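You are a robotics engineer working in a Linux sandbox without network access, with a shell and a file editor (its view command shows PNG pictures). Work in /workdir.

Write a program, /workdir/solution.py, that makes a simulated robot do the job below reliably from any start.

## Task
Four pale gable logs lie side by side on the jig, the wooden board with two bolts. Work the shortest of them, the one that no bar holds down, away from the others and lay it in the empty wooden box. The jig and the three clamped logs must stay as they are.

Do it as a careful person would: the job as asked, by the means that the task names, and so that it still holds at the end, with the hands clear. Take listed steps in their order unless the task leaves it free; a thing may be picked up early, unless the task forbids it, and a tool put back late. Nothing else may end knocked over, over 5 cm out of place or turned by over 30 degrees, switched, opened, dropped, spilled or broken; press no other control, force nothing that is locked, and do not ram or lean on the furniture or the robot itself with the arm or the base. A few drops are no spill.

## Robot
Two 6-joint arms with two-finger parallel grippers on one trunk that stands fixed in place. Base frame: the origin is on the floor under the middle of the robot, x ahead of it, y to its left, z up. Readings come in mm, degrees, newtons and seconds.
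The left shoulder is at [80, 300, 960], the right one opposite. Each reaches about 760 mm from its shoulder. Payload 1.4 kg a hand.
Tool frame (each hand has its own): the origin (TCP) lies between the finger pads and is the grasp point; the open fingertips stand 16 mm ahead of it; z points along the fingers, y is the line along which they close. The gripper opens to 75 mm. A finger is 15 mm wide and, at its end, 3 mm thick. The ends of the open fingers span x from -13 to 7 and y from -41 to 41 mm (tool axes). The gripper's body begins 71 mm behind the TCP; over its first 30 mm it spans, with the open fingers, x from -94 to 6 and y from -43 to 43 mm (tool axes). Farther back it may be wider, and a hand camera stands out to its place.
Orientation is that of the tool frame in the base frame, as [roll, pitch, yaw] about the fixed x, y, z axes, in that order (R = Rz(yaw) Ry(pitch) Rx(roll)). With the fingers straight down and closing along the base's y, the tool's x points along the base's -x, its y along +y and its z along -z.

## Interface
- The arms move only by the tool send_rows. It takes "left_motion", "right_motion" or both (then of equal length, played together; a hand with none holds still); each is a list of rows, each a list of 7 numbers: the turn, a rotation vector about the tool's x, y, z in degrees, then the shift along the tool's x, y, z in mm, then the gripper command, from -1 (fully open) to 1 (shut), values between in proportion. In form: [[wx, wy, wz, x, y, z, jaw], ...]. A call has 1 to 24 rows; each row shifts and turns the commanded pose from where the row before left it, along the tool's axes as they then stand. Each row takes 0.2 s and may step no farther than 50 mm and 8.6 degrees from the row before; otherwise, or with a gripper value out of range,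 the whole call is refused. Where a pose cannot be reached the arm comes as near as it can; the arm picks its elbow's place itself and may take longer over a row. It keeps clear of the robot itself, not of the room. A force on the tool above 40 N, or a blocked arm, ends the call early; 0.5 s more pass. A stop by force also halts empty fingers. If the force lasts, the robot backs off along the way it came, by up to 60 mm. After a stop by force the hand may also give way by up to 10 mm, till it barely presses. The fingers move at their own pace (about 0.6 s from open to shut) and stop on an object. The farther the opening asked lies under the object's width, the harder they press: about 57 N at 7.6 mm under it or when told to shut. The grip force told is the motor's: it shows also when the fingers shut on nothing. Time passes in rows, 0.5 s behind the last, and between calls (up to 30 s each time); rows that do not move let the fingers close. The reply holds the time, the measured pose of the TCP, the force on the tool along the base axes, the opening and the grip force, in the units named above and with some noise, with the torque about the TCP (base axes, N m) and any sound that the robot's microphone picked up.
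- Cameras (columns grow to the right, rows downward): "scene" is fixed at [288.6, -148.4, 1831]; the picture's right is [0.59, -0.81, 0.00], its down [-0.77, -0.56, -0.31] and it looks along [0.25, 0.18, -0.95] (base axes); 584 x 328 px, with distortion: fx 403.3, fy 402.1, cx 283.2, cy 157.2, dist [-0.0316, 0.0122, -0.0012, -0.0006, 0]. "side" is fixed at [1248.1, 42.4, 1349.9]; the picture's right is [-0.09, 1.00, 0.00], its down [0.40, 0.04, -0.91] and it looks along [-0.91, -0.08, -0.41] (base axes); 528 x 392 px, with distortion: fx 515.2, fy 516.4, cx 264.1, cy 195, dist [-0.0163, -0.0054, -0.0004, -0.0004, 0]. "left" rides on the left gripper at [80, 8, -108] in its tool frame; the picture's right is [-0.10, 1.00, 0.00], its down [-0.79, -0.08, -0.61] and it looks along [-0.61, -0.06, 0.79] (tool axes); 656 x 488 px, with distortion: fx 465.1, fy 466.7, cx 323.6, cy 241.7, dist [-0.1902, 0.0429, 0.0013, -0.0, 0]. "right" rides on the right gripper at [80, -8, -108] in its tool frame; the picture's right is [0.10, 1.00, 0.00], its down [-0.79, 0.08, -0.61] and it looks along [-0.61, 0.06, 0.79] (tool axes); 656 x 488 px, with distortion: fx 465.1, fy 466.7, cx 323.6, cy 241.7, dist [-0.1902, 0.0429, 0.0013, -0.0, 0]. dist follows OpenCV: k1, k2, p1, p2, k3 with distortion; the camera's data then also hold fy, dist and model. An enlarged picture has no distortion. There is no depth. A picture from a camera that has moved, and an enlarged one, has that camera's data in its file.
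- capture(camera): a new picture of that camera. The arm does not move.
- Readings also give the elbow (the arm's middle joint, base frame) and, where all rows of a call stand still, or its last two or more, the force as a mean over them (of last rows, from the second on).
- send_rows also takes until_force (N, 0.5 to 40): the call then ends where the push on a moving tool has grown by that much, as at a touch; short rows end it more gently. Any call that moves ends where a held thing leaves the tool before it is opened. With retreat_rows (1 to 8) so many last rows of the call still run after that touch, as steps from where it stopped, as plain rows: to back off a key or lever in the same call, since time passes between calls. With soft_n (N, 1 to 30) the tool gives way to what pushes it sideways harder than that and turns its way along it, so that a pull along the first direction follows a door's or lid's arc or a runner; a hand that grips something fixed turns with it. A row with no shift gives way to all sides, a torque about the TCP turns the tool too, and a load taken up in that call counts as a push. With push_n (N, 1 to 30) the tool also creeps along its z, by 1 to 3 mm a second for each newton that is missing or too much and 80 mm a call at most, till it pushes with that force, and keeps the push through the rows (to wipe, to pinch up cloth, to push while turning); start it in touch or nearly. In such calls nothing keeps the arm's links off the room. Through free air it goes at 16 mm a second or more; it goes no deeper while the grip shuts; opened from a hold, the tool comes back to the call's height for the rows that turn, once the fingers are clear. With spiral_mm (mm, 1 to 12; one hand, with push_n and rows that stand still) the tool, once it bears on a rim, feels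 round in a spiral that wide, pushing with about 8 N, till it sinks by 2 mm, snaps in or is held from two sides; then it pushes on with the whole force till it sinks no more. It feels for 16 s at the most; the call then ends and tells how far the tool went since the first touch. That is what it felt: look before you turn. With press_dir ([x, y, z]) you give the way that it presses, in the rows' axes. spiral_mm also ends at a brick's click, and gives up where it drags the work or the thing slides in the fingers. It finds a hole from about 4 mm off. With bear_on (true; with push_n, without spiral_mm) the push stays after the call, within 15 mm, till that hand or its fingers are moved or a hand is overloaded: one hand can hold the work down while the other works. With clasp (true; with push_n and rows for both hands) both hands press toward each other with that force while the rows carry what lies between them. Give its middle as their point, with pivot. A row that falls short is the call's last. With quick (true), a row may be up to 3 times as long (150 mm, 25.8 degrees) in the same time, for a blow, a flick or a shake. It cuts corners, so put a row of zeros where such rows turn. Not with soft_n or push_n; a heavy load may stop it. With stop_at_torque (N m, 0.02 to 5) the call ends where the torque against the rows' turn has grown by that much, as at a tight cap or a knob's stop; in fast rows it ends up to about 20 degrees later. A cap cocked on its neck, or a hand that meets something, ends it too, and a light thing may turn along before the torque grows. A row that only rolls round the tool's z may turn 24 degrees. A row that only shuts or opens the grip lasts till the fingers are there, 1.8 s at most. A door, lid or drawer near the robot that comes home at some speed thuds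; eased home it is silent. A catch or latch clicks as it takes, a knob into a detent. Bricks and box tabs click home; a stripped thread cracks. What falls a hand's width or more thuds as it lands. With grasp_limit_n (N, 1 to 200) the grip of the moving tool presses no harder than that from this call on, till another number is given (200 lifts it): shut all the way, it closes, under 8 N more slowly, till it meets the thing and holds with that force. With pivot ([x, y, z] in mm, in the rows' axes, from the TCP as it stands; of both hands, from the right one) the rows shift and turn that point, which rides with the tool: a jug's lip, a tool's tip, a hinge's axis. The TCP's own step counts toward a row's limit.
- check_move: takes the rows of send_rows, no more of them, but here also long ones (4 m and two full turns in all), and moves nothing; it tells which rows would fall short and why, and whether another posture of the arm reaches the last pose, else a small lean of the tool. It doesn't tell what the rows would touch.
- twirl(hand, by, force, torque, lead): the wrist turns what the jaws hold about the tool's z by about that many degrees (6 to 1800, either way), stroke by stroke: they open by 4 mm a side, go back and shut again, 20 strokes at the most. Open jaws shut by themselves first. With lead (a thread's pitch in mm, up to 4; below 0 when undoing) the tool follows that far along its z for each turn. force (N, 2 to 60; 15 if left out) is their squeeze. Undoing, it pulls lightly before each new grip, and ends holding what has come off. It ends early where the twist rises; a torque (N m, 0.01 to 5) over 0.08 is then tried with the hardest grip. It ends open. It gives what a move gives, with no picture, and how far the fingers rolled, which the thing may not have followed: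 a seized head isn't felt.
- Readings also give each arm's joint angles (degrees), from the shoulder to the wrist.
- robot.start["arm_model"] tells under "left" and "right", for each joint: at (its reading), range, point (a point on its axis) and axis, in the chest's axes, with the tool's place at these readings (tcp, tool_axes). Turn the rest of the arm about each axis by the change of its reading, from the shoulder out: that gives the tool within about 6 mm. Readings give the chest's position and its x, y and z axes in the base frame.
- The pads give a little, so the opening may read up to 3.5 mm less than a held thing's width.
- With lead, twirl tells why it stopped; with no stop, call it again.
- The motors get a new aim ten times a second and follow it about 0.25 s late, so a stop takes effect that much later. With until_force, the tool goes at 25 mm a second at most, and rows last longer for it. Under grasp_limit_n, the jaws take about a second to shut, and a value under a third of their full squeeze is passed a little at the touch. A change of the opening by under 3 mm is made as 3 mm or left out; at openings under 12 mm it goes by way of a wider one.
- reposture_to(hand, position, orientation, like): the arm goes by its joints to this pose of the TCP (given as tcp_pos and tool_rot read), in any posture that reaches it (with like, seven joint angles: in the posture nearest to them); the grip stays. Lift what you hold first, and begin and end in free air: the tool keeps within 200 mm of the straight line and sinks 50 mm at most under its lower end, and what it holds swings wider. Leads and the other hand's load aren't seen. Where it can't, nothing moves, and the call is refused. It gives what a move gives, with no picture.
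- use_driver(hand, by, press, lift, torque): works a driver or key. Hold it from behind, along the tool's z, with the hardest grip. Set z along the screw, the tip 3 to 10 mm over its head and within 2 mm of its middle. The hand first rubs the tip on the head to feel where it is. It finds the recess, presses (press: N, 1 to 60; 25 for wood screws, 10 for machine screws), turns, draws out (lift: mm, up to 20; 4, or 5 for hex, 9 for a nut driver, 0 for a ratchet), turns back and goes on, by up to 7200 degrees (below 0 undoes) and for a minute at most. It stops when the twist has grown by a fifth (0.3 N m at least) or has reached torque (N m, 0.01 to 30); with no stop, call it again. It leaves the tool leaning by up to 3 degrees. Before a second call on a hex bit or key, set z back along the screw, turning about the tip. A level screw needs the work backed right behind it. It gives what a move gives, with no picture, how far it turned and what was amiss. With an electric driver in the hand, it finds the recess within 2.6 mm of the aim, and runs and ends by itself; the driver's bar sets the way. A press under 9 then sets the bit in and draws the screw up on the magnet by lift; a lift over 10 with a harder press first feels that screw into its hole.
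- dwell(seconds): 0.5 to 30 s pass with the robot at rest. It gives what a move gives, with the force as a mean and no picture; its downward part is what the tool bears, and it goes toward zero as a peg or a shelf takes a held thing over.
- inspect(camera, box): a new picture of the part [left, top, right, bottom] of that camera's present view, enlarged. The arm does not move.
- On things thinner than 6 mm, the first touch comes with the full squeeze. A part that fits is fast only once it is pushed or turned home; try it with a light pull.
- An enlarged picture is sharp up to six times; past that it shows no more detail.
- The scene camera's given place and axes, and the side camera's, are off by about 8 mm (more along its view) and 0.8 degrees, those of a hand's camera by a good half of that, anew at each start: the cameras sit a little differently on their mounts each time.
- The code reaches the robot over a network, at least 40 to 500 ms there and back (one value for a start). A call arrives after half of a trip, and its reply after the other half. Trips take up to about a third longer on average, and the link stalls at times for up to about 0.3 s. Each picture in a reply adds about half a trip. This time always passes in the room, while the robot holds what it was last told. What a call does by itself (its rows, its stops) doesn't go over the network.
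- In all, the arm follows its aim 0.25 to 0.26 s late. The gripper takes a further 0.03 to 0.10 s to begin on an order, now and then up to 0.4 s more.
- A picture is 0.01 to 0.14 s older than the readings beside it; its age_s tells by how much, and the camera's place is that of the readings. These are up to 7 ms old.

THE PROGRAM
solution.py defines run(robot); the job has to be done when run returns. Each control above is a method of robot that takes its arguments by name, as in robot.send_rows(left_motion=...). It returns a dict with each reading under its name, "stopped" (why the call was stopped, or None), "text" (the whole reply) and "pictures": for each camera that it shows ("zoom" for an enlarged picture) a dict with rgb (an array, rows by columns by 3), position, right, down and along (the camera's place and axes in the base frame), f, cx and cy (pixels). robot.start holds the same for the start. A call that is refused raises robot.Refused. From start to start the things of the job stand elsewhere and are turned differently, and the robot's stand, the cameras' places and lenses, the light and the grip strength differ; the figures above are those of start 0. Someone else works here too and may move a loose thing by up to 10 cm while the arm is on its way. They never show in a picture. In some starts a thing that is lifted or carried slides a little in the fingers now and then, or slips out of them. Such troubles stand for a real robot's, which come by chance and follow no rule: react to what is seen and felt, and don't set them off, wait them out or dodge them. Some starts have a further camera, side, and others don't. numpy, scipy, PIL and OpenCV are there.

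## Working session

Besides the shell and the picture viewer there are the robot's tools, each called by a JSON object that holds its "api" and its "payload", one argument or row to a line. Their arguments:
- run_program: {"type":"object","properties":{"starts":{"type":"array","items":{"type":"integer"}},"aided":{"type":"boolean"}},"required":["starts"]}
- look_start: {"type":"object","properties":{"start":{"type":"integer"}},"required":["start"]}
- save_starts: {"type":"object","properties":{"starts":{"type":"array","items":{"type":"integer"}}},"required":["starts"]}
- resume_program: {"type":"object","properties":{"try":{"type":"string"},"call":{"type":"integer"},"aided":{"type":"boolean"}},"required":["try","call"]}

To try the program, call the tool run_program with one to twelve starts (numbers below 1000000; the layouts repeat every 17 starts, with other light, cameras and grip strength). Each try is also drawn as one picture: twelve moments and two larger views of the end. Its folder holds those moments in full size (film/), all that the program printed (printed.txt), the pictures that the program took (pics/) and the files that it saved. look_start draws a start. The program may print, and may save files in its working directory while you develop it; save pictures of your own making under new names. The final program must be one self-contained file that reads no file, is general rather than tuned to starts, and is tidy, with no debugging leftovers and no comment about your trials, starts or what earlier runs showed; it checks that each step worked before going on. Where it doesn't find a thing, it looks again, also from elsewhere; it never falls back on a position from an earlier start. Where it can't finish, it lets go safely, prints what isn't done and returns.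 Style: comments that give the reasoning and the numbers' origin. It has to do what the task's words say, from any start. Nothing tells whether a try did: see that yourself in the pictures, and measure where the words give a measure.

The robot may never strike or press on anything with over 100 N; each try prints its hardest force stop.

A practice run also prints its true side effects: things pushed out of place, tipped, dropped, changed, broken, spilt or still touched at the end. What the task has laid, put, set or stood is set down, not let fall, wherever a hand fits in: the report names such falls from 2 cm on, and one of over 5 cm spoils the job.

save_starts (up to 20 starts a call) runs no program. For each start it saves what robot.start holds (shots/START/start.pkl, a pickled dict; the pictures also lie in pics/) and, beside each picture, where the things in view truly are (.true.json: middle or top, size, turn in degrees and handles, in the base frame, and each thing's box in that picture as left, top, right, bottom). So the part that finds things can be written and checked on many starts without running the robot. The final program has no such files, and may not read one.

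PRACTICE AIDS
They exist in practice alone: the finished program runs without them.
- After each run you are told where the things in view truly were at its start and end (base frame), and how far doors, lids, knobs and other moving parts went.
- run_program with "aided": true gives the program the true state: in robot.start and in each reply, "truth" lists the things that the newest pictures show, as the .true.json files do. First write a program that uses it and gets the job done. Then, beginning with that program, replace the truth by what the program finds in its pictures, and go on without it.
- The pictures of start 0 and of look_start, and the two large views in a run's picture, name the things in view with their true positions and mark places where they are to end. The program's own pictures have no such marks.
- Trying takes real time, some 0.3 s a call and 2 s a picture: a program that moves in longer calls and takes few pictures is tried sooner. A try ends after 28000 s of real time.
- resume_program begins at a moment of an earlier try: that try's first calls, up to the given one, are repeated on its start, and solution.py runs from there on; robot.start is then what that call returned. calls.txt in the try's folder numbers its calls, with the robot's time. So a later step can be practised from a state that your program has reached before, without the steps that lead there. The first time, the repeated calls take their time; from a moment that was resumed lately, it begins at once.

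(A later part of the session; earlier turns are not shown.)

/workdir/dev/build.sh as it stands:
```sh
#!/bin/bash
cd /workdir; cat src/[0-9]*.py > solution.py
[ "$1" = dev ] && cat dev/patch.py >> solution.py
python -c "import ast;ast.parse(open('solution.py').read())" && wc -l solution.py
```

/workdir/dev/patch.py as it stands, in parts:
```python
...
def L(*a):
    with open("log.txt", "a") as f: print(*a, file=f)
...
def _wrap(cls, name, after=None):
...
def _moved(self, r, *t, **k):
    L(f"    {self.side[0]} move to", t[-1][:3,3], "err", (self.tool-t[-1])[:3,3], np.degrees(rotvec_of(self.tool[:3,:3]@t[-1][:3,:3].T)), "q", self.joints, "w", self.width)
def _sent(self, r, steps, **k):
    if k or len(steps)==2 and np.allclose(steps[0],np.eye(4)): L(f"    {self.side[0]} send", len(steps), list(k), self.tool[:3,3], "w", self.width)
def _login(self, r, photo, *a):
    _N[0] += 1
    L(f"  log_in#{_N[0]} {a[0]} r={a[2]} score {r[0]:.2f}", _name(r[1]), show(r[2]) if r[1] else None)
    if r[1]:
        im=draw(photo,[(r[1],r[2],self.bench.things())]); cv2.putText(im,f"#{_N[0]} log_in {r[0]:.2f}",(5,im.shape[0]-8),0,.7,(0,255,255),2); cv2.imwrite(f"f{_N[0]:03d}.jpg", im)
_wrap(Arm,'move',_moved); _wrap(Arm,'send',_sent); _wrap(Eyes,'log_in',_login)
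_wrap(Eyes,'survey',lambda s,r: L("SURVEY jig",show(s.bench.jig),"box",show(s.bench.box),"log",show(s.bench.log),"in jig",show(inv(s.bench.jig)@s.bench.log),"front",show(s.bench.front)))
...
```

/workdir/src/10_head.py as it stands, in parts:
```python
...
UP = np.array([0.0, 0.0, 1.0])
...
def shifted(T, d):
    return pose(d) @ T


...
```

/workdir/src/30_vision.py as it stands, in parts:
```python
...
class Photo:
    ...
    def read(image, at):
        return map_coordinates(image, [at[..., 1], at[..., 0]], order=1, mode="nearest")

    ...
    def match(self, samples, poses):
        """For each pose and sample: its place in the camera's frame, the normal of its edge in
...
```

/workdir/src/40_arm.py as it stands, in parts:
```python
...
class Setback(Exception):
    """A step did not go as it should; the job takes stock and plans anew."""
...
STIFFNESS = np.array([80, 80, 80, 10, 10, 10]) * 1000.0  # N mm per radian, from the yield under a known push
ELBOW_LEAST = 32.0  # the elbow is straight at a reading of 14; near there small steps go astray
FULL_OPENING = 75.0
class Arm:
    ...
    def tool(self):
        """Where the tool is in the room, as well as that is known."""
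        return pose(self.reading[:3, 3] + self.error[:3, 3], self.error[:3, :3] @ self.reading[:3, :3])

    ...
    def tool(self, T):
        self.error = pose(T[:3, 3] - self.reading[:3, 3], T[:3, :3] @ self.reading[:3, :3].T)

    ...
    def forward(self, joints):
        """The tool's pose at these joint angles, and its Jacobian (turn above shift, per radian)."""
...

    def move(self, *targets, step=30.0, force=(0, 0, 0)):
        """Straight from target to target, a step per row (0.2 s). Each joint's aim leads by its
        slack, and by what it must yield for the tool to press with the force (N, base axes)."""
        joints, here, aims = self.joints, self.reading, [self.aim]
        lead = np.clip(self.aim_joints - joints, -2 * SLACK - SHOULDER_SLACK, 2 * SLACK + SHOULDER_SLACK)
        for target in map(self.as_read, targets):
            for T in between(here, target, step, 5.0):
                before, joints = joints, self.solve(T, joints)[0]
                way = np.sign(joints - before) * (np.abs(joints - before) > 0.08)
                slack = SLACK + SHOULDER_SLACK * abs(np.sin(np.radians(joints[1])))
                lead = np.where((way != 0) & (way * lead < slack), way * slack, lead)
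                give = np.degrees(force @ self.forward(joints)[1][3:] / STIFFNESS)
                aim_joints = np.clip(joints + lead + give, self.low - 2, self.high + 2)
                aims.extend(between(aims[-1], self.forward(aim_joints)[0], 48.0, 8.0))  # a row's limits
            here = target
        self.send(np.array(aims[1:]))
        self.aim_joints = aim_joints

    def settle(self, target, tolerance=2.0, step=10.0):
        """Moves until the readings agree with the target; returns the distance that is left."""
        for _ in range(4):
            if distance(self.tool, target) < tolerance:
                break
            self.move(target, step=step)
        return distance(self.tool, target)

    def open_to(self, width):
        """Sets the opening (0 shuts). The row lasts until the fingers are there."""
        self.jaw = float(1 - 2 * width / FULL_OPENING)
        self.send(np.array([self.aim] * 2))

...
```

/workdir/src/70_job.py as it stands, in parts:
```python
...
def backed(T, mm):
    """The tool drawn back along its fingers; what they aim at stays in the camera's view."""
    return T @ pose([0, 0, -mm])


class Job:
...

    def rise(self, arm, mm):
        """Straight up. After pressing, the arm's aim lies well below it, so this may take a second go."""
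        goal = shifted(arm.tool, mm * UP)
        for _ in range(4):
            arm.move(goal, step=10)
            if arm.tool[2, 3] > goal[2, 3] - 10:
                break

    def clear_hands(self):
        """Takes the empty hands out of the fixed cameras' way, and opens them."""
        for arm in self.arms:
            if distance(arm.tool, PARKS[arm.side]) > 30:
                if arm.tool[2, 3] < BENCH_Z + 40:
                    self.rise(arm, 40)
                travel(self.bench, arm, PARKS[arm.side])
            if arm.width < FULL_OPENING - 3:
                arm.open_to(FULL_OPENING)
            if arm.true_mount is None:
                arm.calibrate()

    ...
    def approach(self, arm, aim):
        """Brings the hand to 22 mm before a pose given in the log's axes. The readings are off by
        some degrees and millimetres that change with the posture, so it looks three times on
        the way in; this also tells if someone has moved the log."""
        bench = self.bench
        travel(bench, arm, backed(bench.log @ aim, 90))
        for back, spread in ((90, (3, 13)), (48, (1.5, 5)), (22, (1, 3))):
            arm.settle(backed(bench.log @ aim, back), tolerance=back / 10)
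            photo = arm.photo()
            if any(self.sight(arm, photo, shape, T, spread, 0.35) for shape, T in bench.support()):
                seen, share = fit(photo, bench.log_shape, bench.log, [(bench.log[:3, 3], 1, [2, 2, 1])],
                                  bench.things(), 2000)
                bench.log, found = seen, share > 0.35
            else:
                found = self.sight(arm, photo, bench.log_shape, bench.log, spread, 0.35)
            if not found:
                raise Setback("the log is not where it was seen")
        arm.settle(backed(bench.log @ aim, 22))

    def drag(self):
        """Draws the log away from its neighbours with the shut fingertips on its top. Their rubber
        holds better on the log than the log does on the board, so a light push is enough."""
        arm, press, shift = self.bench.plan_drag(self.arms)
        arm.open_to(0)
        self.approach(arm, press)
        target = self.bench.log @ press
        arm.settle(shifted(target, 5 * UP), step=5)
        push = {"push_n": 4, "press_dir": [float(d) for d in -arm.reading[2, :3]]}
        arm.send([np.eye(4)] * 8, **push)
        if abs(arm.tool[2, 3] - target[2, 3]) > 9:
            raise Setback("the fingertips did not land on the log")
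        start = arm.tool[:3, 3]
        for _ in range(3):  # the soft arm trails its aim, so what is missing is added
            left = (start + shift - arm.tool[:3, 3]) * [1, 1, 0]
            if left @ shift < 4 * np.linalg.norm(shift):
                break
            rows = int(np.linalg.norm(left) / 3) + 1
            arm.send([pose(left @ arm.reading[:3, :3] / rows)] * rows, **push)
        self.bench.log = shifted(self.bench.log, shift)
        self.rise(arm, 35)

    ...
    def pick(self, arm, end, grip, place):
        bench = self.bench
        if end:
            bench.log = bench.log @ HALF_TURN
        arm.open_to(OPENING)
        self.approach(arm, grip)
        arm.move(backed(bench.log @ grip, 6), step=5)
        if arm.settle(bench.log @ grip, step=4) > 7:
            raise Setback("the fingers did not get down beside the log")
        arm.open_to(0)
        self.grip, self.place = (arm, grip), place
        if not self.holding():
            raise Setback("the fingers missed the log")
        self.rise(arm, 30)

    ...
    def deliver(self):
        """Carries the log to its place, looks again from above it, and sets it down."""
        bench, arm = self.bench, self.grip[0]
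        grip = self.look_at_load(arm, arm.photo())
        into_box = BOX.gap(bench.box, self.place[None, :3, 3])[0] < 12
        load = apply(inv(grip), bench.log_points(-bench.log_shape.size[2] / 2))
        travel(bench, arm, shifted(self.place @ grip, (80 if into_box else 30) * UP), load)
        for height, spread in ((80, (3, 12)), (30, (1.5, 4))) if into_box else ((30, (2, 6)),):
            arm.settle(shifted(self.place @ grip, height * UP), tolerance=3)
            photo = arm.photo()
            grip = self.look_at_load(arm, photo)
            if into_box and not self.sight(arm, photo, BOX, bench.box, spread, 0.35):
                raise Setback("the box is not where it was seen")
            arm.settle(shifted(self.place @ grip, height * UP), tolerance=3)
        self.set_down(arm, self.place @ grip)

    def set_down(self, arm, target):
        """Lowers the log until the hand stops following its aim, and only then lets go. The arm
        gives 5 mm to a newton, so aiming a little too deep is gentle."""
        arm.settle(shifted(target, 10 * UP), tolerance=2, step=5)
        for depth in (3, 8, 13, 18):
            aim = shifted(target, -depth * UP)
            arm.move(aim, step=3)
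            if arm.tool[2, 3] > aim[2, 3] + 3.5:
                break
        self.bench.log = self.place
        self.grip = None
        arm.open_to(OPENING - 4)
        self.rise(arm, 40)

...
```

{"api": "run_program", "payload": {
  "starts": [1,4]
}}

```text
start 1: the program ran to its end; ended at 129 s after 94 calls; force stops 0; side effects: none; picture: runs/008_start1/film.png
truly, at the start (base frame, mm): shortest gable log middle [536.0, 221.0, 887.0], turned -60.0 degrees; kit box top [501.0, -151.0, 875.0], turned 84.0 degrees; short gable log middle [552.0, 231.0, 888.0], turned -60.0 degrees; long gable log middle [569.0, 241.0, 890.0], turned -60.0 degrees; longest gable log middle [586.0, 251.0, 891.0], turned -60.0 degrees; long hold-down bar middle [609.0, 247.0, 906.0], turned -33.0 degrees; left wing nut middle [611.0, 245.0, 921.0], turned -90.0 degrees; small parts jig middle [617.0, 280.0, 905.0], turned -90.0 degrees; kit box middle [501.0, -151.0, 900.0], turned 84.0 degrees; heel block middle [615.0, 121.0, 893.0], turned -60.0 degrees; heel block middle [667.0, 211.0, 897.0], turned -120.0 degrees; eraser middle [735.0, 440.0, 876.0], turned -102.0 degrees; sanding block middle [750.0, -320.0, 885.0], turned -82.0 degrees
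truly, at the end (base frame, mm): shortest gable log middle [536.0, 221.0, 887.0], turned -60.0 degrees; kit box top [501.0, -151.0, 875.0], turned 84.0 degrees; short gable log middle [552.0, 231.0, 888.0], turned -60.0 degrees; long gable log middle [569.0, 241.0, 890.0], turned -60.0 degrees; kit box middle [501.0, -151.0, 900.0], turned 84.0 degrees; longest gable log middle [586.0, 251.0, 891.0], turned -60.0 degrees; long hold-down bar middle [609.0, 247.0, 906.0], turned -33.0 degrees; left wing nut middle [611.0, 245.0, 921.0], turned -90.0 degrees; small parts jig middle [617.0, 280.0, 905.0], turned -90.0 degrees; heel block middle [667.0, 211.0, 897.0], turned -120.0 degrees; heel block middle [615.0, 121.0, 893.0], turned -60.0 degrees; eraser middle [735.0, 440.0, 876.0], turned -102.0 degrees

start 4: the program ran to its end; ended at 162 s after 94 calls; force stops 0; side effects: none; picture: runs/008_start4/film.png
truly, at the start (base frame, mm): shortest gable log middle [586.0, 221.0, 887.0], turned -60.0 degrees; kit box top [614.0, -109.0, 875.0], turned -125.0 degrees; short gable log middle [602.0, 231.0, 888.0], turned -60.0 degrees; long gable log middle [619.0, 241.0, 890.0], turned -60.0 degrees; longest gable log middle [636.0, 251.0, 891.0], turned -60.0 degrees; long hold-down bar middle [659.0, 247.0, 906.0], turned -33.0 degrees; left wing nut middle [661.0, 245.0, 921.0], turned -90.0 degrees; small parts jig middle [667.0, 280.0, 905.0], turned -90.0 degrees; kit box middle [614.0, -109.0, 900.0], turned -125.0 degrees; heel block middle [665.0, 121.0, 893.0], turned -60.0 degrees; heel block middle [717.0, 211.0, 897.0], turned -120.0 degrees; sanding block middle [800.0, -320.0, 885.0], turned -82.0 degrees; eraser middle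 [785.0, 440.0, 876.0], turned -102.0 degrees; pine offcut middle [791.0, -140.0, 877.0], turned -133.0 degrees; pine offcut middle [800.0, -95.0, 877.0], turned -9.0 degrees
truly, at the end (base frame, mm): shortest gable log middle [586.0, 221.0, 887.0], turned -60.0 degrees; kit box top [614.0, -109.0, 875.0], turned -125.0 degrees; short gable log middle [602.0, 231.0, 888.0], turned -60.0 degrees; long gable log middle [619.0, 241.0, 890.0], turned -60.0 degrees; longest gable log middle [636.0, 251.0, 891.0], turned -60.0 degrees; long hold-down bar middle [659.0, 247.0, 906.0], turned -33.0 degrees; left wing nut middle [661.0, 245.0, 921.0], turned -90.0 degrees; small parts jig middle [667.0, 280.0, 905.0], turned -90.0 degrees; kit box middle [614.0, -109.0, 900.0], turned -125.0 degrees; heel block middle [665.0, 121.0, 893.0], turned -60.0 degrees; heel block middle [717.0, 211.0, 897.0], turned -120.0 degrees
```

```bash
cd /workdir && python - <<'E'
import pickle,numpy as np,glob
np.set_printoptions(precision=1,suppress=True,linewidth=200)
D=sum([pickle.load(open(f,'rb')) for f in glob.glob('runs/008_*/data.pkl')],[])
for key in sorted({(d[1],d[2]) for d in D}):
    E=np.array([d[4] for d in D if (d[1],d[2])==key]); q=np.mean([d[3] for d in D if (d[1],d[2])==key],0)
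    print(key,q,'rms per try',np.sqrt((E**2).mean(0)).ravel(),'max',np.linalg.norm(E,axis=2).max(0))
E
```

```text
(26, 620) [ -1.4  55.   26.2  52.3  79.7 -16.6] rms per try [2.1 0.7 5.  2.4 0.6 6.  1.8 0.7 4.5] max [12.5 12.3 11.6]
(32, 470) [ -2.3  25.7  68.8  55.7  78.5 -19.1] rms per try [0.9 0.6 1.4 1.1 0.6 1.5 1.3 0.8 1.1] max [2.9 3.1 2.8]
(32, 560) [ -3.3  48.3  35.9  59.7  75.9 -18.6] rms per try [1.6 0.5 3.3 1.3 0.9 4.4 1.2 1.  3.6] max [ 7.8 12.5  7.3]
(32, 620) [ -1.4  52.9  32.3  45.4  79.7 -16.2] rms per try [1.6 0.8 4.2 2.  1.  6.6 2.  1.2 4.9] max [ 8.5 11.8  9.8]
(40, 620) [ -1.8  48.8  39.9  40.8  79.6 -16.4] rms per try [2.1 0.8 3.9 1.4 0.9 3.5 1.3 0.7 2.2] max [7.6 8.2 5.3]
```

```bash
cd /workdir && python - <<'E'
p='/workdir/src/40_arm.py'; s=open(p).read()
s=s.replace("ELBOW_LEAST = 32.0","ELBOW_LEAST = 33.0")
s=s.replace('''    def move(self, *targets, step=30.0, force=(0, 0, 0)):
        """Straight from target to target, a step per row (0.2 s). Each joint's aim leads by its
        slack, and by what it must yield for the tool to press with the force (N, base axes)."""
''','''    def move(self, *targets, step=30.0, press=0.0):
        """Straight from target to target, a step per row (0.2 s), each joint's aim leading by its
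        slack. With press, the joints aim further by what they yield under an upward force, so
        the tool bears straight down; in free air it would sink that many mm (about 6 a newton)."""
''')
s=s.replace('''                give = np.degrees(force @ self.forward(joints)[1][3:] / STIFFNESS)
''','''                levers = self.forward(joints)[1][5]
                give = -press * np.degrees(levers / STIFFNESS) / (levers ** 2 / STIFFNESS).sum()
''')
i=s.index('    def settle('); j=s.index('    def open_to(')
s=s[:i]+'''    def settle(self, target, across, height, step=10.0):
        """Moves until the readings agree with the target within so many mm across and in height."""
        for tries_left in range(5, -1, -1):
            miss = (self.tool - target)[:3, 3]
            if np.hypot(*miss[:2]) < across and abs(miss[2]) < height or not tries_left:
                return miss
            self.move(target, step=step)

'''+s[j:]
open(p,'w').write(s)

p='/workdir/src/70_job.py'; s=open(p).read()
i=s.index('    def rise('); j=s.index('    def clear_hands(')
s=s[:i]+'''    def rise(self, arm, mm):
        arm.move(shifted(arm.tool, mm * UP), step=8)

'''+s[j:]
s=s.replace("arm.settle(backed(bench.log @ aim, back), tolerance=back / 10)","arm.settle(backed(bench.log @ aim, back), 2 + back / 10, 3 + back / 10)")
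s=s.replace("        arm.settle(backed(bench.log @ aim, 22))\n","        arm.settle(backed(bench.log @ aim, 22), 3, 6)\n")
i=s.index('        arm.settle(shifted(target, 5 * UP), step=5)'); j=s.index('        self.bench.log = shifted(self.bench.log, shift)')
s=s[:i]+'''        arm.settle(shifted(target, 4 * UP), 2.5, 5, step=5)
        arm.move(target, step=2, press=8)
        arm.move(target, press=22)
        if abs(arm.tool[2, 3] - target[2, 3]) > 9:
            raise Setback("the fingertips did not land on the log")
        # The soft arm and the play in its wrist take up about 16 mm before the log follows.
        arm.move(shifted(target, shift * (1 + 16 / np.linalg.norm(shift))), step=3, press=22)
'''+s[j:]
s=s.replace('''        if arm.settle(bench.log @ grip, step=4) > 7:
''','''        if arm.settle(bench.log @ grip, 3, 2.5, step=4)[2] > 7:
''')
s=s.replace("height * UP), tolerance=3)","height * UP), 4, 4 + height / 15)")
i=s.index('    def set_down('); j=s.index('        self.bench.log = self.place')
s=s[:i]+'''    def set_down(self, arm, target):
        """Lowers the log until something bears it, and only then lets go."""
        arm.settle(shifted(target, 10 * UP), 3, 6, step=5)
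        for _ in range(3):
            arm.move(target, step=3, press=14)
            sunk = target[2, 3] - arm.tool[2, 3]
            if sunk < 6:
                break
            target = shifted(target, -sunk * UP)
'''+s[j:]
open(p,'w').write(s)

p='/workdir/dev/patch.py'; s=open(p).read()
s=s.replace('"q", self.joints, "w", self.width)','"q", self.joints, "lead", self.aim_joints-self.joints, "w", self.width, k.get("press",""))')
i=s.index('def _sent('); j=s.index('def _login(')
s=s[:i]+'''def _sent(self, r, w): L(f"    {self.side[0]} open_to", w, self.tool[:3,3], "w", self.width)
'''+s[j:]
s=s.replace("_wrap(Arm,'send',_sent)","_wrap(Arm,'open_to',_sent)")
open(p,'w').write(s)
E
dev/build.sh dev
cat > dev/sum.py <<'E'
import sys,glob,re
for d in sorted(sum([glob.glob('/workdir/runs/'+a+'*') for a in sys.argv[1:]],[])):
    print('==',d.split('/')[-1], '|'.join(l.strip() for l in open(d+'/printed.txt')))
    fits={}
    for l in open(d+'/log.txt'):
        m=re.match(r'  (fit|log_in)#(\d+) (\w+) (?:r=\d+ score )?([\d.]+)',l)
        if m: fits.setdefault(m[3],[]).append(m[4][1:]); continue
        if l.startswith('SURVEY'): print('   ',' '.join(k+':'+''.join(v) for k,v in fits.items())); fits={}; print('   S',re.sub(r'\s+',' ',l[6:]).strip()[:400])
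        elif l.startswith(('PLAN','DRAG','!!','  dest')): print('  ',re.sub(r'\s+',' ',l).replace("np.int64",'').strip())
    print('   ',' '.join(k+':'+''.join(v) for k,v in fits.items()))
E
```

```text
1167 solution.py
```

{"api": "run_program", "payload": {
  "starts": [1,2,3,5,7,10,14]
}}

```text
start 1: the program ran to its end; ended at 134 s after 79 calls; force stops 0; side effects: none; picture: runs/009_start1/film.png
truly, at the start (base frame, mm): shortest gable log middle [536.0, 221.0, 887.0], turned -60.0 degrees; kit box top [501.0, -151.0, 875.0], turned 84.0 degrees; short gable log middle [552.0, 231.0, 888.0], turned -60.0 degrees; long gable log middle [569.0, 241.0, 890.0], turned -60.0 degrees; longest gable log middle [586.0, 251.0, 891.0], turned -60.0 degrees; long hold-down bar middle [609.0, 247.0, 906.0], turned -33.0 degrees; left wing nut middle [611.0, 245.0, 921.0], turned -90.0 degrees; small parts jig middle [617.0, 280.0, 905.0], turned -90.0 degrees; kit box middle [501.0, -151.0, 900.0], turned 84.0 degrees; heel block middle [615.0, 121.0, 893.0], turned -60.0 degrees; heel block middle [667.0, 211.0, 897.0], turned -120.0 degrees; eraser middle [735.0, 440.0, 876.0], turned -102.0 degrees; sanding block middle [750.0, -320.0, 885.0], turned -82.0 degrees
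truly, at the end (base frame, mm): shortest gable log middle [498.0, -160.0, 882.0], turned 84.0 degrees; kit box top [501.0, -151.0, 875.0], turned 84.0 degrees; short gable log middle [552.0, 231.0, 888.0], turned -60.0 degrees; long gable log middle [569.0, 241.0, 890.0], turned -60.0 degrees; kit box middle [501.0, -151.0, 900.0], turned 84.0 degrees; longest gable log middle [586.0, 251.0, 891.0], turned -60.0 degrees; left wing nut middle [611.0, 245.0, 921.0], turned -90.0 degrees; long hold-down bar middle [609.0, 247.0, 906.0], turned -33.0 degrees; small parts jig middle [617.0, 280.0, 905.0], turned -90.0 degrees; heel block middle [615.0, 121.0, 893.0], turned -60.0 degrees; heel block middle [667.0, 211.0, 897.0], turned -120.0 degrees
The shortest log lies in the box.

start 2: the program ran to its end; ended at 197 s after 103 calls; force stops 0; side effects: none; picture: runs/009_start2/film.png
truly, at the start (base frame, mm): shortest gable log middle [536.0, 121.0, 887.0], turned -60.0 degrees; kit box top [567.0, -278.0, 875.0], turned 10.0 degrees; short gable log middle [552.0, 131.0, 888.0], turned -60.0 degrees; long gable log middle [569.0, 141.0, 890.0], turned -60.0 degrees; longest gable log middle [586.0, 151.0, 891.0], turned -60.0 degrees; small parts jig middle [617.0, 180.0, 905.0], turned -90.0 degrees; kit box middle [567.0, -278.0, 900.0], turned 10.0 degrees; long hold-down bar middle [609.0, 147.0, 906.0], turned -33.0 degrees; left wing nut middle [611.0, 145.0, 921.0], turned -90.0 degrees; heel block middle [667.0, 111.0, 897.0], turned -120.0 degrees; eraser middle [735.0, 340.0, 876.0], turned -102.0 degrees; heel block middle [615.0, 21.0, 893.0], turned -60.0 degrees; pine offcut middle [741.0, -240.0, 877.0], turned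 -133.0 degrees
truly, at the end (base frame, mm): shortest gable log middle [555.0, -295.0, 882.0], turned 0.0 degrees; kit box top [567.0, -278.0, 875.0], turned 10.0 degrees; kit box middle [567.0, -278.0, 900.0], turned 10.0 degrees; short gable log middle [552.0, 131.0, 888.0], turned -60.0 degrees; long gable log middle [569.0, 141.0, 890.0], turned -60.0 degrees; longest gable log middle [586.0, 151.0, 891.0], turned -60.0 degrees; small parts jig middle [617.0, 180.0, 905.0], turned -90.0 degrees; long hold-down bar middle [609.0, 147.0, 906.0], turned -33.0 degrees; left wing nut middle [611.0, 145.0, 921.0], turned -90.0 degrees; eraser middle [735.0, 340.0, 876.0], turned -102.0 degrees; heel block middle [667.0, 111.0, 897.0], turned -120.0 degrees
Setback: the log is not where it was seen
The shortest log lies in the box.

start 3: the program ran to its end; ended at 386 s after 178 calls; force stops 0; side effects: none; picture: runs/009_start3/film.png
truly, at the start (base frame, mm): shortest gable log middle [536.0, 121.0, 887.0], turned -60.0 degrees; kit box top [563.0, -208.0, 875.0], turned -120.0 degrees; short gable log middle [552.0, 131.0, 888.0], turned -60.0 degrees; long gable log middle [569.0, 141.0, 890.0], turned -60.0 degrees; longest gable log middle [586.0, 151.0, 891.0], turned -60.0 degrees; small parts jig middle [617.0, 180.0, 905.0], turned -90.0 degrees; long hold-down bar middle [609.0, 147.0, 906.0], turned -33.0 degrees; left wing nut middle [611.0, 145.0, 921.0], turned -90.0 degrees; kit box middle [563.0, -208.0, 900.0], turned -120.0 degrees; heel block middle [667.0, 111.0, 897.0], turned -120.0 degrees; eraser middle [735.0, 340.0, 876.0], turned -102.0 degrees; heel block middle [615.0, 21.0, 893.0], turned -60.0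 degrees; pine offcut middle [741.0, -240.0, 877.0], turned -133.0 degrees
truly, at the end (base frame, mm): shortest gable log middle [529.0, 114.0, 886.0], turned -52.0 degrees; kit box top [563.0, -208.0, 875.0], turned -120.0 degrees; kit box middle [563.0, -208.0, 900.0], turned -120.0 degrees; heel block middle [615.0, 20.0, 893.0], turned -60.0 degrees; short gable log middle [552.0, 130.0, 888.0], turned -60.0 degrees; long gable log middle [569.0, 140.0, 890.0], turned -60.0 degrees; longest gable log middle [586.0, 150.0, 891.0], turned -59.0 degrees; long hold-down bar middle [609.0, 147.0, 906.0], turned -32.0 degrees; left wing nut middle [611.0, 145.0, 921.0], turned -90.0 degrees; heel block middle [667.0, 111.0, 897.0], turned -120.0 degrees; small parts jig middle [617.0, 179.0, 905.0], turned -90.0 degrees; pine offcut middle [744.0, -150.0, 877.0], turned -125.0 degrees; pine offcut middle [750.0, -195.0, 877.0], turned -9.0 degrees; right wing nut middle [780.0, -100.0, 878.0], turned -90.0 degrees; pine offcut middle [741.0, -240.0, 877.0], turned -133.0 degrees
Setback: the log is not where it was seen
Setback: the fingers missed the log
Setback: the fingers did not get down beside the log
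Setback: the fingers did not get down beside the log
Setback: the fingers missed the log
Setback: the fingers missed the log
Setback: the fingers missed the log
Setback: the log is not where it was seen
Setback: the fingers missed the log
Not done: the shortest log is not in the box.

start 5: the program ran to its end; ended at 71 s after 61 calls; force stops 0; side effects: none; picture: runs/009_start5/film.png
truly, at the start (base frame, mm): shortest gable log middle [536.0, 171.0, 887.0], turned -60.0 degrees; kit box top [552.0, -136.0, 875.0], turned -66.0 degrees; short gable log middle [552.0, 181.0, 888.0], turned -60.0 degrees; long gable log middle [569.0, 191.0, 890.0], turned -60.0 degrees; longest gable log middle [586.0, 201.0, 891.0], turned -60.0 degrees; kit box middle [552.0, -136.0, 900.0], turned -66.0 degrees; small parts jig middle [617.0, 230.0, 905.0], turned -90.0 degrees; long hold-down bar middle [609.0, 197.0, 906.0], turned -33.0 degrees; left wing nut middle [611.0, 195.0, 921.0], turned -90.0 degrees; heel block middle [667.0, 161.0, 897.0], turned -120.0 degrees; heel block middle [615.0, 71.0, 893.0], turned -60.0 degrees; sanding block middle [750.0, -370.0, 885.0], turned -82.0 degrees; pine offcut middle [741.0, -190.0, 877.0], turned -133.0 degrees; pine offcut middle [750.0, -145.0, 877.0], turned -9.0 degrees; pine offcut middle [744.0, -100.0, 877.0], turned -125.0 degrees; left cupboard door middle [510.0, -252.0, 461.0], turned to 0.0 degrees (shut 0.0, open 110.0)
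truly, at the end (base frame, mm): shortest gable log middle [533.0, 124.0, 887.0], turned -62.0 degrees; kit box top [552.0, -136.0, 875.0], turned -66.0 degrees; short gable log middle [552.0, 181.0, 888.0], turned -60.0 degrees; long gable log middle [569.0, 191.0, 890.0], turned -60.0 degrees; longest gable log middle [586.0, 201.0, 891.0], turned -60.0 degrees; kit box middle [552.0, -136.0, 900.0], turned -66.0 degrees; long hold-down bar middle [609.0, 197.0, 906.0], turned -33.0 degrees; left wing nut middle [611.0, 195.0, 921.0], turned -90.0 degrees; small parts jig middle [617.0, 230.0, 905.0], turned -90.0 degrees; heel block middle [667.0, 161.0, 897.0], turned -120.0 degrees; heel block middle [615.0, 71.0, 893.0], turned -60.0 degrees
truly, parts that move: left cupboard door turns from 0 (shut) to 110 (open) degrees: 0 at the start, 0 to 0 on the way, 0 at the end
Setback: no hand can get at the log
Setback: no hand can get at the log
Setback: no hand can get at the log
Setback: no hand can get at the log
Setback: no hand can get at the log
Setback: no hand can get at the log
Setback: no hand can get at the log
Setback: no hand can get at the log
Setback: no hand can get at the log
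Not done: the shortest log is not in the box.

start 7: the program ran to its end; ended at 265 s after 181 calls; force stops 1, the hardest at 40 N; side effects: none; picture: runs/009_start7/film.png
truly, at the start (base frame, mm): shortest gable log middle [586.0, 221.0, 887.0], turned -60.0 degrees; kit box top [628.0, -59.0, 875.0], turned -1.0 degrees; short gable log middle [602.0, 231.0, 888.0], turned -60.0 degrees; long gable log middle [619.0, 241.0, 890.0], turned -60.0 degrees; longest gable log middle [636.0, 251.0, 891.0], turned -60.0 degrees; long hold-down bar middle [659.0, 247.0, 906.0], turned -33.0 degrees; left wing nut middle [661.0, 245.0, 921.0], turned -90.0 degrees; small parts jig middle [667.0, 280.0, 905.0], turned -90.0 degrees; heel block middle [665.0, 121.0, 893.0], turned -60.0 degrees; heel block middle [717.0, 211.0, 897.0], turned -120.0 degrees; kit box middle [628.0, -59.0, 900.0], turned -1.0 degrees; sanding block middle [800.0, -320.0, 885.0], turned -82.0 degrees; eraser middle [785.0, 440.0, 876.0], turned -102.0 degrees; pine offcut middle [791.0, -140.0, 877.0], turned -133.0 degrees; pine offcut middle [800.0, -95.0, 877.0], turned -9.0 degrees
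truly, at the end (base frame, mm): shortest gable log middle [618.0, -61.0, 882.0], turned 0.0 degrees; kit box top [628.0, -60.0, 875.0], turned -1.0 degrees; kit box middle [628.0, -60.0, 900.0], turned -1.0 degrees; heel block middle [665.0, 120.0, 893.0], turned -59.0 degrees; pine offcut middle [794.0, -50.0, 877.0], turned -125.0 degrees; pine offcut middle [800.0, -95.0, 877.0], turned -9.0 degrees; pine offcut middle [791.0, -140.0, 877.0], turned -133.0 degrees; right wing nut middle [830.0, 0.0, 878.0], turned -90.0 degrees; short gable log middle [602.0, 230.0, 888.0], turned -59.0 degrees; heel block middle [717.0, 211.0, 897.0], turned -120.0 degrees; long gable log middle [619.0, 240.0, 890.0], turned -59.0 degrees; left wing nut middle [661.0, 245.0, 921.0], turned -90.0 degrees; long hold-down bar middle [659.0, 247.0, 906.0], turned -32.0 degrees; longest gable log middle [636.0, 250.0, 891.0], turned -59.0 degrees; sanding block middle [800.0, -320.0, 885.0], turned -82.0 degrees; small parts jig middle [667.0, 279.0, 905.0], turned -90.0 degrees
Setback: the left arm was stopped: stopped in row 1 (left hand): the force on the tool passed its limit at 40 N (the readings are from after the stop); the commanded pose is now the measured one
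Not done: the shortest log is not in the box.

start 10: the program ran to its end; ended at 243 s after 145 calls; force stops 0; side effects: gable log is still touched; picture: runs/009_start10/film.png
truly, at the start (base frame, mm): shortest gable log middle [586.0, 171.0, 887.0], turned -60.0 degrees; kit box top [641.0, -127.0, 875.0], turned 77.0 degrees; short gable log middle [602.0, 181.0, 888.0], turned -60.0 degrees; long gable log middle [619.0, 191.0, 890.0], turned -60.0 degrees; longest gable log middle [636.0, 201.0, 891.0], turned -60.0 degrees; long hold-down bar middle [659.0, 197.0, 906.0], turned -33.0 degrees; small parts jig middle [667.0, 230.0, 905.0], turned -90.0 degrees; left wing nut middle [661.0, 195.0, 921.0], turned -90.0 degrees; kit box middle [641.0, -127.0, 900.0], turned 77.0 degrees; heel block middle [717.0, 161.0, 897.0], turned -120.0 degrees; heel block middle [665.0, 71.0, 893.0], turned -60.0 degrees; sanding block middle [800.0, -370.0, 885.0], turned -82.0 degrees; pine offcut middle [791.0, -190.0, 877.0], turned -133.0 degrees; pine offcut middle [800.0, -145.0, 877.0], turned -9.0 degrees; pine offcut middle [794.0, -100.0, 877.0], turned -125.0 degrees
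truly, at the end (base frame, mm): shortest gable log middle [515.0, 42.0, 903.0], turned -97.0 degrees; kit box top [641.0, -127.0, 875.0], turned 77.0 degrees; heel block middle [664.0, 71.0, 893.0], turned -60.0 degrees; short gable log middle [603.0, 181.0, 888.0], turned -60.0 degrees; long gable log middle [619.0, 191.0, 890.0], turned -60.0 degrees; longest gable log middle [636.0, 201.0, 891.0], turned -60.0 degrees; long hold-down bar middle [659.0, 197.0, 906.0], turned -33.0 degrees; left wing nut middle [661.0, 195.0, 921.0], turned -90.0 degrees; kit box middle [641.0, -127.0, 900.0], turned 77.0 degrees; heel block middle [717.0, 161.0, 897.0], turned -120.0 degrees; small parts jig middle [667.0, 230.0, 905.0], turned -90.0 degrees; pine offcut middle [794.0, -100.0, 877.0], turned -125.0 degrees; right wing nut middle [830.0, -50.0, 878.0], turned -90.0 degrees; pine offcut middle [800.0, -145.0, 877.0], turned -9.0 degrees; pine offcut middle [791.0, -190.0, 877.0], turned -133.0 degrees
Not done: the shortest log is not in the box.

start 14: the program ran to its end; ended at 380 s after 212 calls; force stops 2, the hardest at 40 N; side effects: gable log is still touched; picture: runs/009_start14/film.png
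truly, at the start (base frame, mm): shortest gable log middle [586.0, 171.0, 887.0], turned -60.0 degrees; kit box top [675.0, -161.0, 875.0], turned 98.0 degrees; short gable log middle [602.0, 181.0, 888.0], turned -60.0 degrees; long gable log middle [619.0, 191.0, 890.0], turned -60.0 degrees; longest gable log middle [636.0, 201.0, 891.0], turned -60.0 degrees; long hold-down bar middle [659.0, 197.0, 906.0], turned -33.0 degrees; small parts jig middle [667.0, 230.0, 905.0], turned -90.0 degrees; left wing nut middle [661.0, 195.0, 921.0], turned -90.0 degrees; kit box middle [675.0, -161.0, 900.0], turned 98.0 degrees; heel block middle [717.0, 161.0, 897.0], turned -120.0 degrees; heel block middle [665.0, 71.0, 893.0], turned -60.0 degrees; sanding block middle [800.0, -370.0, 885.0], turned -82.0 degrees; pine offcut middle [791.0, -190.0, 877.0], turned -133.0 degrees; pine offcut middle [800.0, -145.0, 877.0], turned -9.0 degrees; pine offcut middle [794.0, -100.0, 877.0], turned -125.0 degrees
truly, at the end (base frame, mm): shortest gable log middle [537.0, 2.0, 903.0], turned -1.0 degrees; kit box top [675.0, -161.0, 875.0], turned 98.0 degrees; heel block middle [665.0, 69.0, 893.0], turned -59.0 degrees; short gable log middle [602.0, 179.0, 888.0], turned -59.0 degrees; long gable log middle [619.0, 189.0, 890.0], turned -59.0 degrees; longest gable log middle [636.0, 199.0, 891.0], turned -59.0 degrees; kit box middle [675.0, -161.0, 900.0], turned 98.0 degrees; left wing nut middle [661.0, 194.0, 921.0], turned -90.0 degrees; long hold-down bar middle [659.0, 196.0, 906.0], turned -32.0 degrees; heel block middle [717.0, 160.0, 897.0], turned -120.0 degrees; small parts jig middle [667.0, 228.0, 905.0], turned -90.0 degrees; pine offcut middle [794.0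, -100.0, 877.0], turned -125.0 degrees; pine offcut middle [800.0, -145.0, 877.0], turned -9.0 degrees; right wing nut middle [830.0, -50.0, 878.0], turned -90.0 degrees; pine offcut middle [791.0, -190.0, 877.0], turned -133.0 degrees
Setback: the left arm was stopped: stopped in row 19 (left hand): the force on the tool passed its limit at 40 N (the readings are from after the stop); the commanded pose is now the measured one
Setback: the left arm was stopped: stopped in row 19 (left hand): the force on the tool passed its limit at 40 N (the readings are from after the stop); the commanded pose is now the measured one
Not done: the shortest log is not in the box.
```

```bash
cd /workdir && python dev/sum.py 009_start7 009_start10 009_start14 009_start5 009_start2 | cut -c1-330 | grep -v "^   S" | head -150
```

```text
== 009_start10 Not done: the shortest log is not in the box.
    FING:.85.88 JIG:.72.70 BOX:.69 scene:.81
   PLAN None
   DRAG left [14. 0. 22.] [180. 38. 180.] [ 1.9 -56. -0. ]
    JIG:.63.63.57.70.68 LOG:.58.71.68 BOX:.69 scene:.76
   dest left 10.1
   PLAN ('left', (1), '[-20.5 0. 10.4] [180. 25. 180.]', '[528. -24. 877.] [ 0. 0. -36.]')
    JIG:.64.65.60.71 LOG:.57.55.62.77.68 BOX:.68.68 scene:.71
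   dest left 10.1
   dest right 9.4
   PLAN ('left', (1), '[-2. 0. 9.5] [180. 38. 180.]', '[528. 40. 877.] [ 0. 0. -96.]')
    LOG:.68.71.59.71.73 JIG:.71.73 BOX:.69 scene:.78
   dest left 10.2
   dest right 9.4
   PLAN ('left', (1), '[-2. 0. 9.5] [180. 38. 180.]', '[528. 40. 877.] [ 0. 0. -96.]')
    LOG:.84.68.68.70.70 JIG:.72.73 BOX:.69 scene:.76
   dest left 10.3
   dest right 9.4
   PLAN ('left', (1), '[-2. 0. 9.5] [180. 38. 180.]', '[528. 40. 877.] [ 0. 0. -96.]')
    LOG:.74.73.71.72.72 JIG:.71.72 BOX:.69 scene:.77
   dest left 10.3
   dest right 9.4
   PLAN ('left', (1), '[-2. 0. 9.5] [180. 38. 180.]', '[528. 40. 877.] [ 0. 0. -96.]')
    LOG:.82.71.70
== 009_start14 Setback: the left arm was stopped: stopped in row 19 (left hand): the force on the tool passed its limit at 40 N (the readings are from after the stop); the commanded pose is now the measured one|Setback: the left arm was stopped: stopped in row 19 (left hand): the force on the tool passed its limit at 40 N (the r
    FING:.82.88 JIG:.76.77 BOX:.69 scene:.83
   PLAN None
   DRAG left [-15.1 0. 22.4] [180. 34. -0.] [ 1.3 -56. -0. ]
    JIG:.66.63.58.78.77 LOG:.65.66.74 BOX:.69 scene:.80
   PLAN None
   DRAG left [-14. 0. 22.] [180. 38. -0.] [ 5.9 -55.7 0.4]
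    JIG:.63.64.61.78.76 LOG:.54.58.68 BOX:.69 scene:.80
   PLAN None
   DRAG left [-14. 0. 22.] [180. 38. -0.] [ 5.5 -55.7 0.4]
   !! move the left arm was stopped: stopped in row 19 (left hand): the force on the tool passed its limit at 40 N (the readings are from after the stop); the commanded pose is now the measured one
   !! drag the left arm was stopped: stopped in row 19 (left hand): the force on the tool passed its limit at 40 N (the readings are from after the stop); the commanded pose is now the measured one
    JIG:.66.66.66.78.76 LOG:.53.56.67 BOX:.69 scene:.79
   PLAN None
   DRAG left [-14. 0. 22.] [180. 38. -0.] [ 7.6 -55.5 0.6]
   !! move the left arm was stopped: stopped in row 19 (left hand): the force on the tool passed its limit at 40 N (the readings are from after the stop); the commanded pose is now the measured one
   !! drag the left arm was stopped: stopped in row 19 (left hand): the force on the tool passed its limit at 40 N (the readings are from after the stop); the commanded pose is now the measured one
    JIG:.64.62.63.77.77 LOG:.53.54.55 BOX:.69 scene:.78
   PLAN None
   DRAG left [-14. 0. 22.] [180. 38. -0.] [ 9.2 -55.2 0.6]
    JIG:.65.62.64.77.80 LOG:.53.57.57 BOX:.69 scene:.77
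   dest left 6.7
   PLAN ('left', (1), '[-20.5 0. 10.4] [180. 25. 180.]', '[540. 24. 877.] [ 0. 0. -12.]')
    JIG:.61.59.56.79.82 LOG:.61.53.60.66.59 BOX:.69 scene:.88
   dest left 6.7
   dest right 4.8
   PLAN ('left', (1), '[-22.9 0. 9.9] [180. 34. 180.]', '[552. 8. 877.] [0. 0. 0.]')
    LOG:.66.69.64.71.67 JIG:.78.81 BOX:.69 scene:.90
   dest left 6.7
   dest right 4.8
   PLAN ('left', (0), '[-22.9 0. 9.9] [180. 34. 180.]', '[552. 8. 877.] [0. 0. 0.]')
    LOG:.70.69.64
== 009_start2 Setback: the log is not where it was seen|The shortest log lies in the box.
    FING:.82.88 JIG:.64.54.64.30.13.13.64 BOX:.59.59.63.77 scene:.77
   PLAN None
   DRAG left [-15.1 0. 22.4] [180. 34. -0.] [ 1.3 -56. -0. ]
    JIG:.68.69.62.67.72 LOG:.72.76.73 BOX:.75 scene:.80
   dest left 20.5
   PLAN ('left', (1), '[-18.8 0. 10.6] [180. 19. 180.]', '[480. -24. 877.] [ 0. 0. -36.]')
    JIG:.68.67.66.68.72 LOG:.70.68.67.72.77 BOX:.77 scene:.78
   dest left 20.5
   dest right 24.5
   PLAN ('right', (1), '[-20.5 0. 10.4] [180. 25. 180.]', '[ 551.7 -295.3 882. ] [0. 0. 0.3]')
   !! pick the log is not where it was seen
    LOG:.69.18 JIG:.68.73 BOX:.77 scene:.80
   dest left 20.5
   dest right 24.5
   PLAN ('right', (1), '[-20.5 0. 10.4] [180. 25. 180.]', '[ 551.6 -295.3 882. ] [0. 0. 0.3]')
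    LOG:.68.65.63.66.66.66 BOX:.57.58.59.59.59.63.77.60 JIG:.69 scene:.73
    
== 009_start5 Setback: no hand can get at the log|Setback: no hand can get at the log|Setback: no hand can get at the log|Setback: no hand can get at the log|Setback: no hand can get at the log|Setback: no hand can get at the log|Setback: no hand can get at the log|Setback: no hand can get at the log|Setback: no hand can get at 
    FING:.80.92 JIG:.74.75 BOX:.68 scene:.84
   PLAN None
   DRAG left [-16.1 0. 22.7] [180. 30. -0.] [ 0.5 -56. -0. ]
    JIG:.69.69.70.74.72.71 LOG:.67.73.80 BOX:.68 scene:.59.65
   PLAN None
   !! plan_drag no hand can get at the log
   !! drag no hand can get at the log
    JIG:.74 BOX:.68.69.66 scene:.60.60
   PLAN None
   !! plan_drag no hand can get at the log
   !! drag no hand can get at the log
    JIG:.75 BOX:.67.69.66.71 scene:.59.59.66
   PLAN None
   !! plan_drag no hand can get at the log
   !! drag no hand can get at the log
    JIG:.74 BOX:.68.71 scene:.66
   PLAN None
   !! plan_drag no hand can get at the log
   !! drag no hand can get at the log
    JIG:.75 BOX:.68.72 scene:.66
   PLAN None
   !! plan_drag no hand can get at the log
   !! drag no hand can get at the log
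    JIG:.74 BOX:.67.72 scene:.66
   PLAN None
   !! plan_drag no hand can get at the log
   !! drag no hand can get at the log
    JIG:.74 BOX:.68.71 scene:.66
   PLAN None
   !! plan_drag no hand can get at the log
   !! drag no hand can get at the log
    JIG:.75 BOX:.68.71 scene:.67
   PLAN None
   !! plan_drag no hand can get at the log
   !! drag no hand can get at the log
    JIG:.75 BOX:.68.72 scene:.66
   PLAN None
   !! plan_drag no hand can get at the log
   !! drag no hand can get at the log
    
== 009_start7 Setback: the left arm was stopped: stopped in row 1 (left hand): the force on the tool passed its limit at 40 N (the readings are from after the stop); the commanded pose is now the measured one|Not done: the shortest log is not in the box.
    FING:.72.87 JIG:.68.67 BOX:.66 scene:.76
   PLAN None
   DRAG left [15.1 0. 22.4] [180. 34. 180.] [ 0.7 -56. -0. ]
    JIG:.59.59.57.70.70 LOG:.67.69.72 BOX:.66 scene:.81
   PLAN None
   DRAG left [-15.1 0. 22.4] [180. 34. -0.] [ 4.6 -55.8 0.4]
    JIG:.65.58.57.70.70 LOG:.62.63.69 BOX:.66 scene:.75
   dest left 18.4
   PLAN ('left', (1), '[-22.9 0. 9.9] [180. 34. 180.]', '[540. 56. 877.] [0. 0. 0.]')
   !! open_to the left arm was stopped: stopped in row 1 (left hand): the force on the tool passed its limit at 40 N (the readings are from after the stop); the commanded pose is now the measured one
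   !! set_down the left arm was stopped: stopped in row 1 (left hand): the force on the tool passed its limit at 40 N (the readings are from after the stop); the commanded pose is now the measured one
   !! deliver the left arm was stopped: stopped in row 1 (left hand): the force on the tool passed its limit at 40 N (the readings are from after the stop); the commanded pose is now the measured one
    JIG:.55.55.48.71.74 LOG:.52.52.54.62.54 BOX:.66 scene:.89
   dest left 18.4
   dest right 20.0
   PLAN ('left', (0), '[-24. 0. 9.5] [180. 38. 180.]', '[540. 56. 877.] [0. 0. 0.]')
    LOG:.54.62.61.62.65 JIG:.71.75 BOX:.66 scene:.88
   dest left 18.4
   dest right 20.0
   PLAN ('left', (0), '[-22.9 0. 9.9] [180. 34. 180.]', '[540. 56. 877.] [0. 0. 0.]')
    LOG:.57.66.58.61.67 JIG:.71.75 BOX:.66 scene:.89
   dest left 18.4
   dest right 20.0
   PLAN ('right', (1), '[-24. 0. 9.5] [180. 38. 180.]', '[611.7 -67.3 882. ] [ 0. 0. -0.7]')
    LOG:.49.63.63.71.77.50 BOX:.69.46
```

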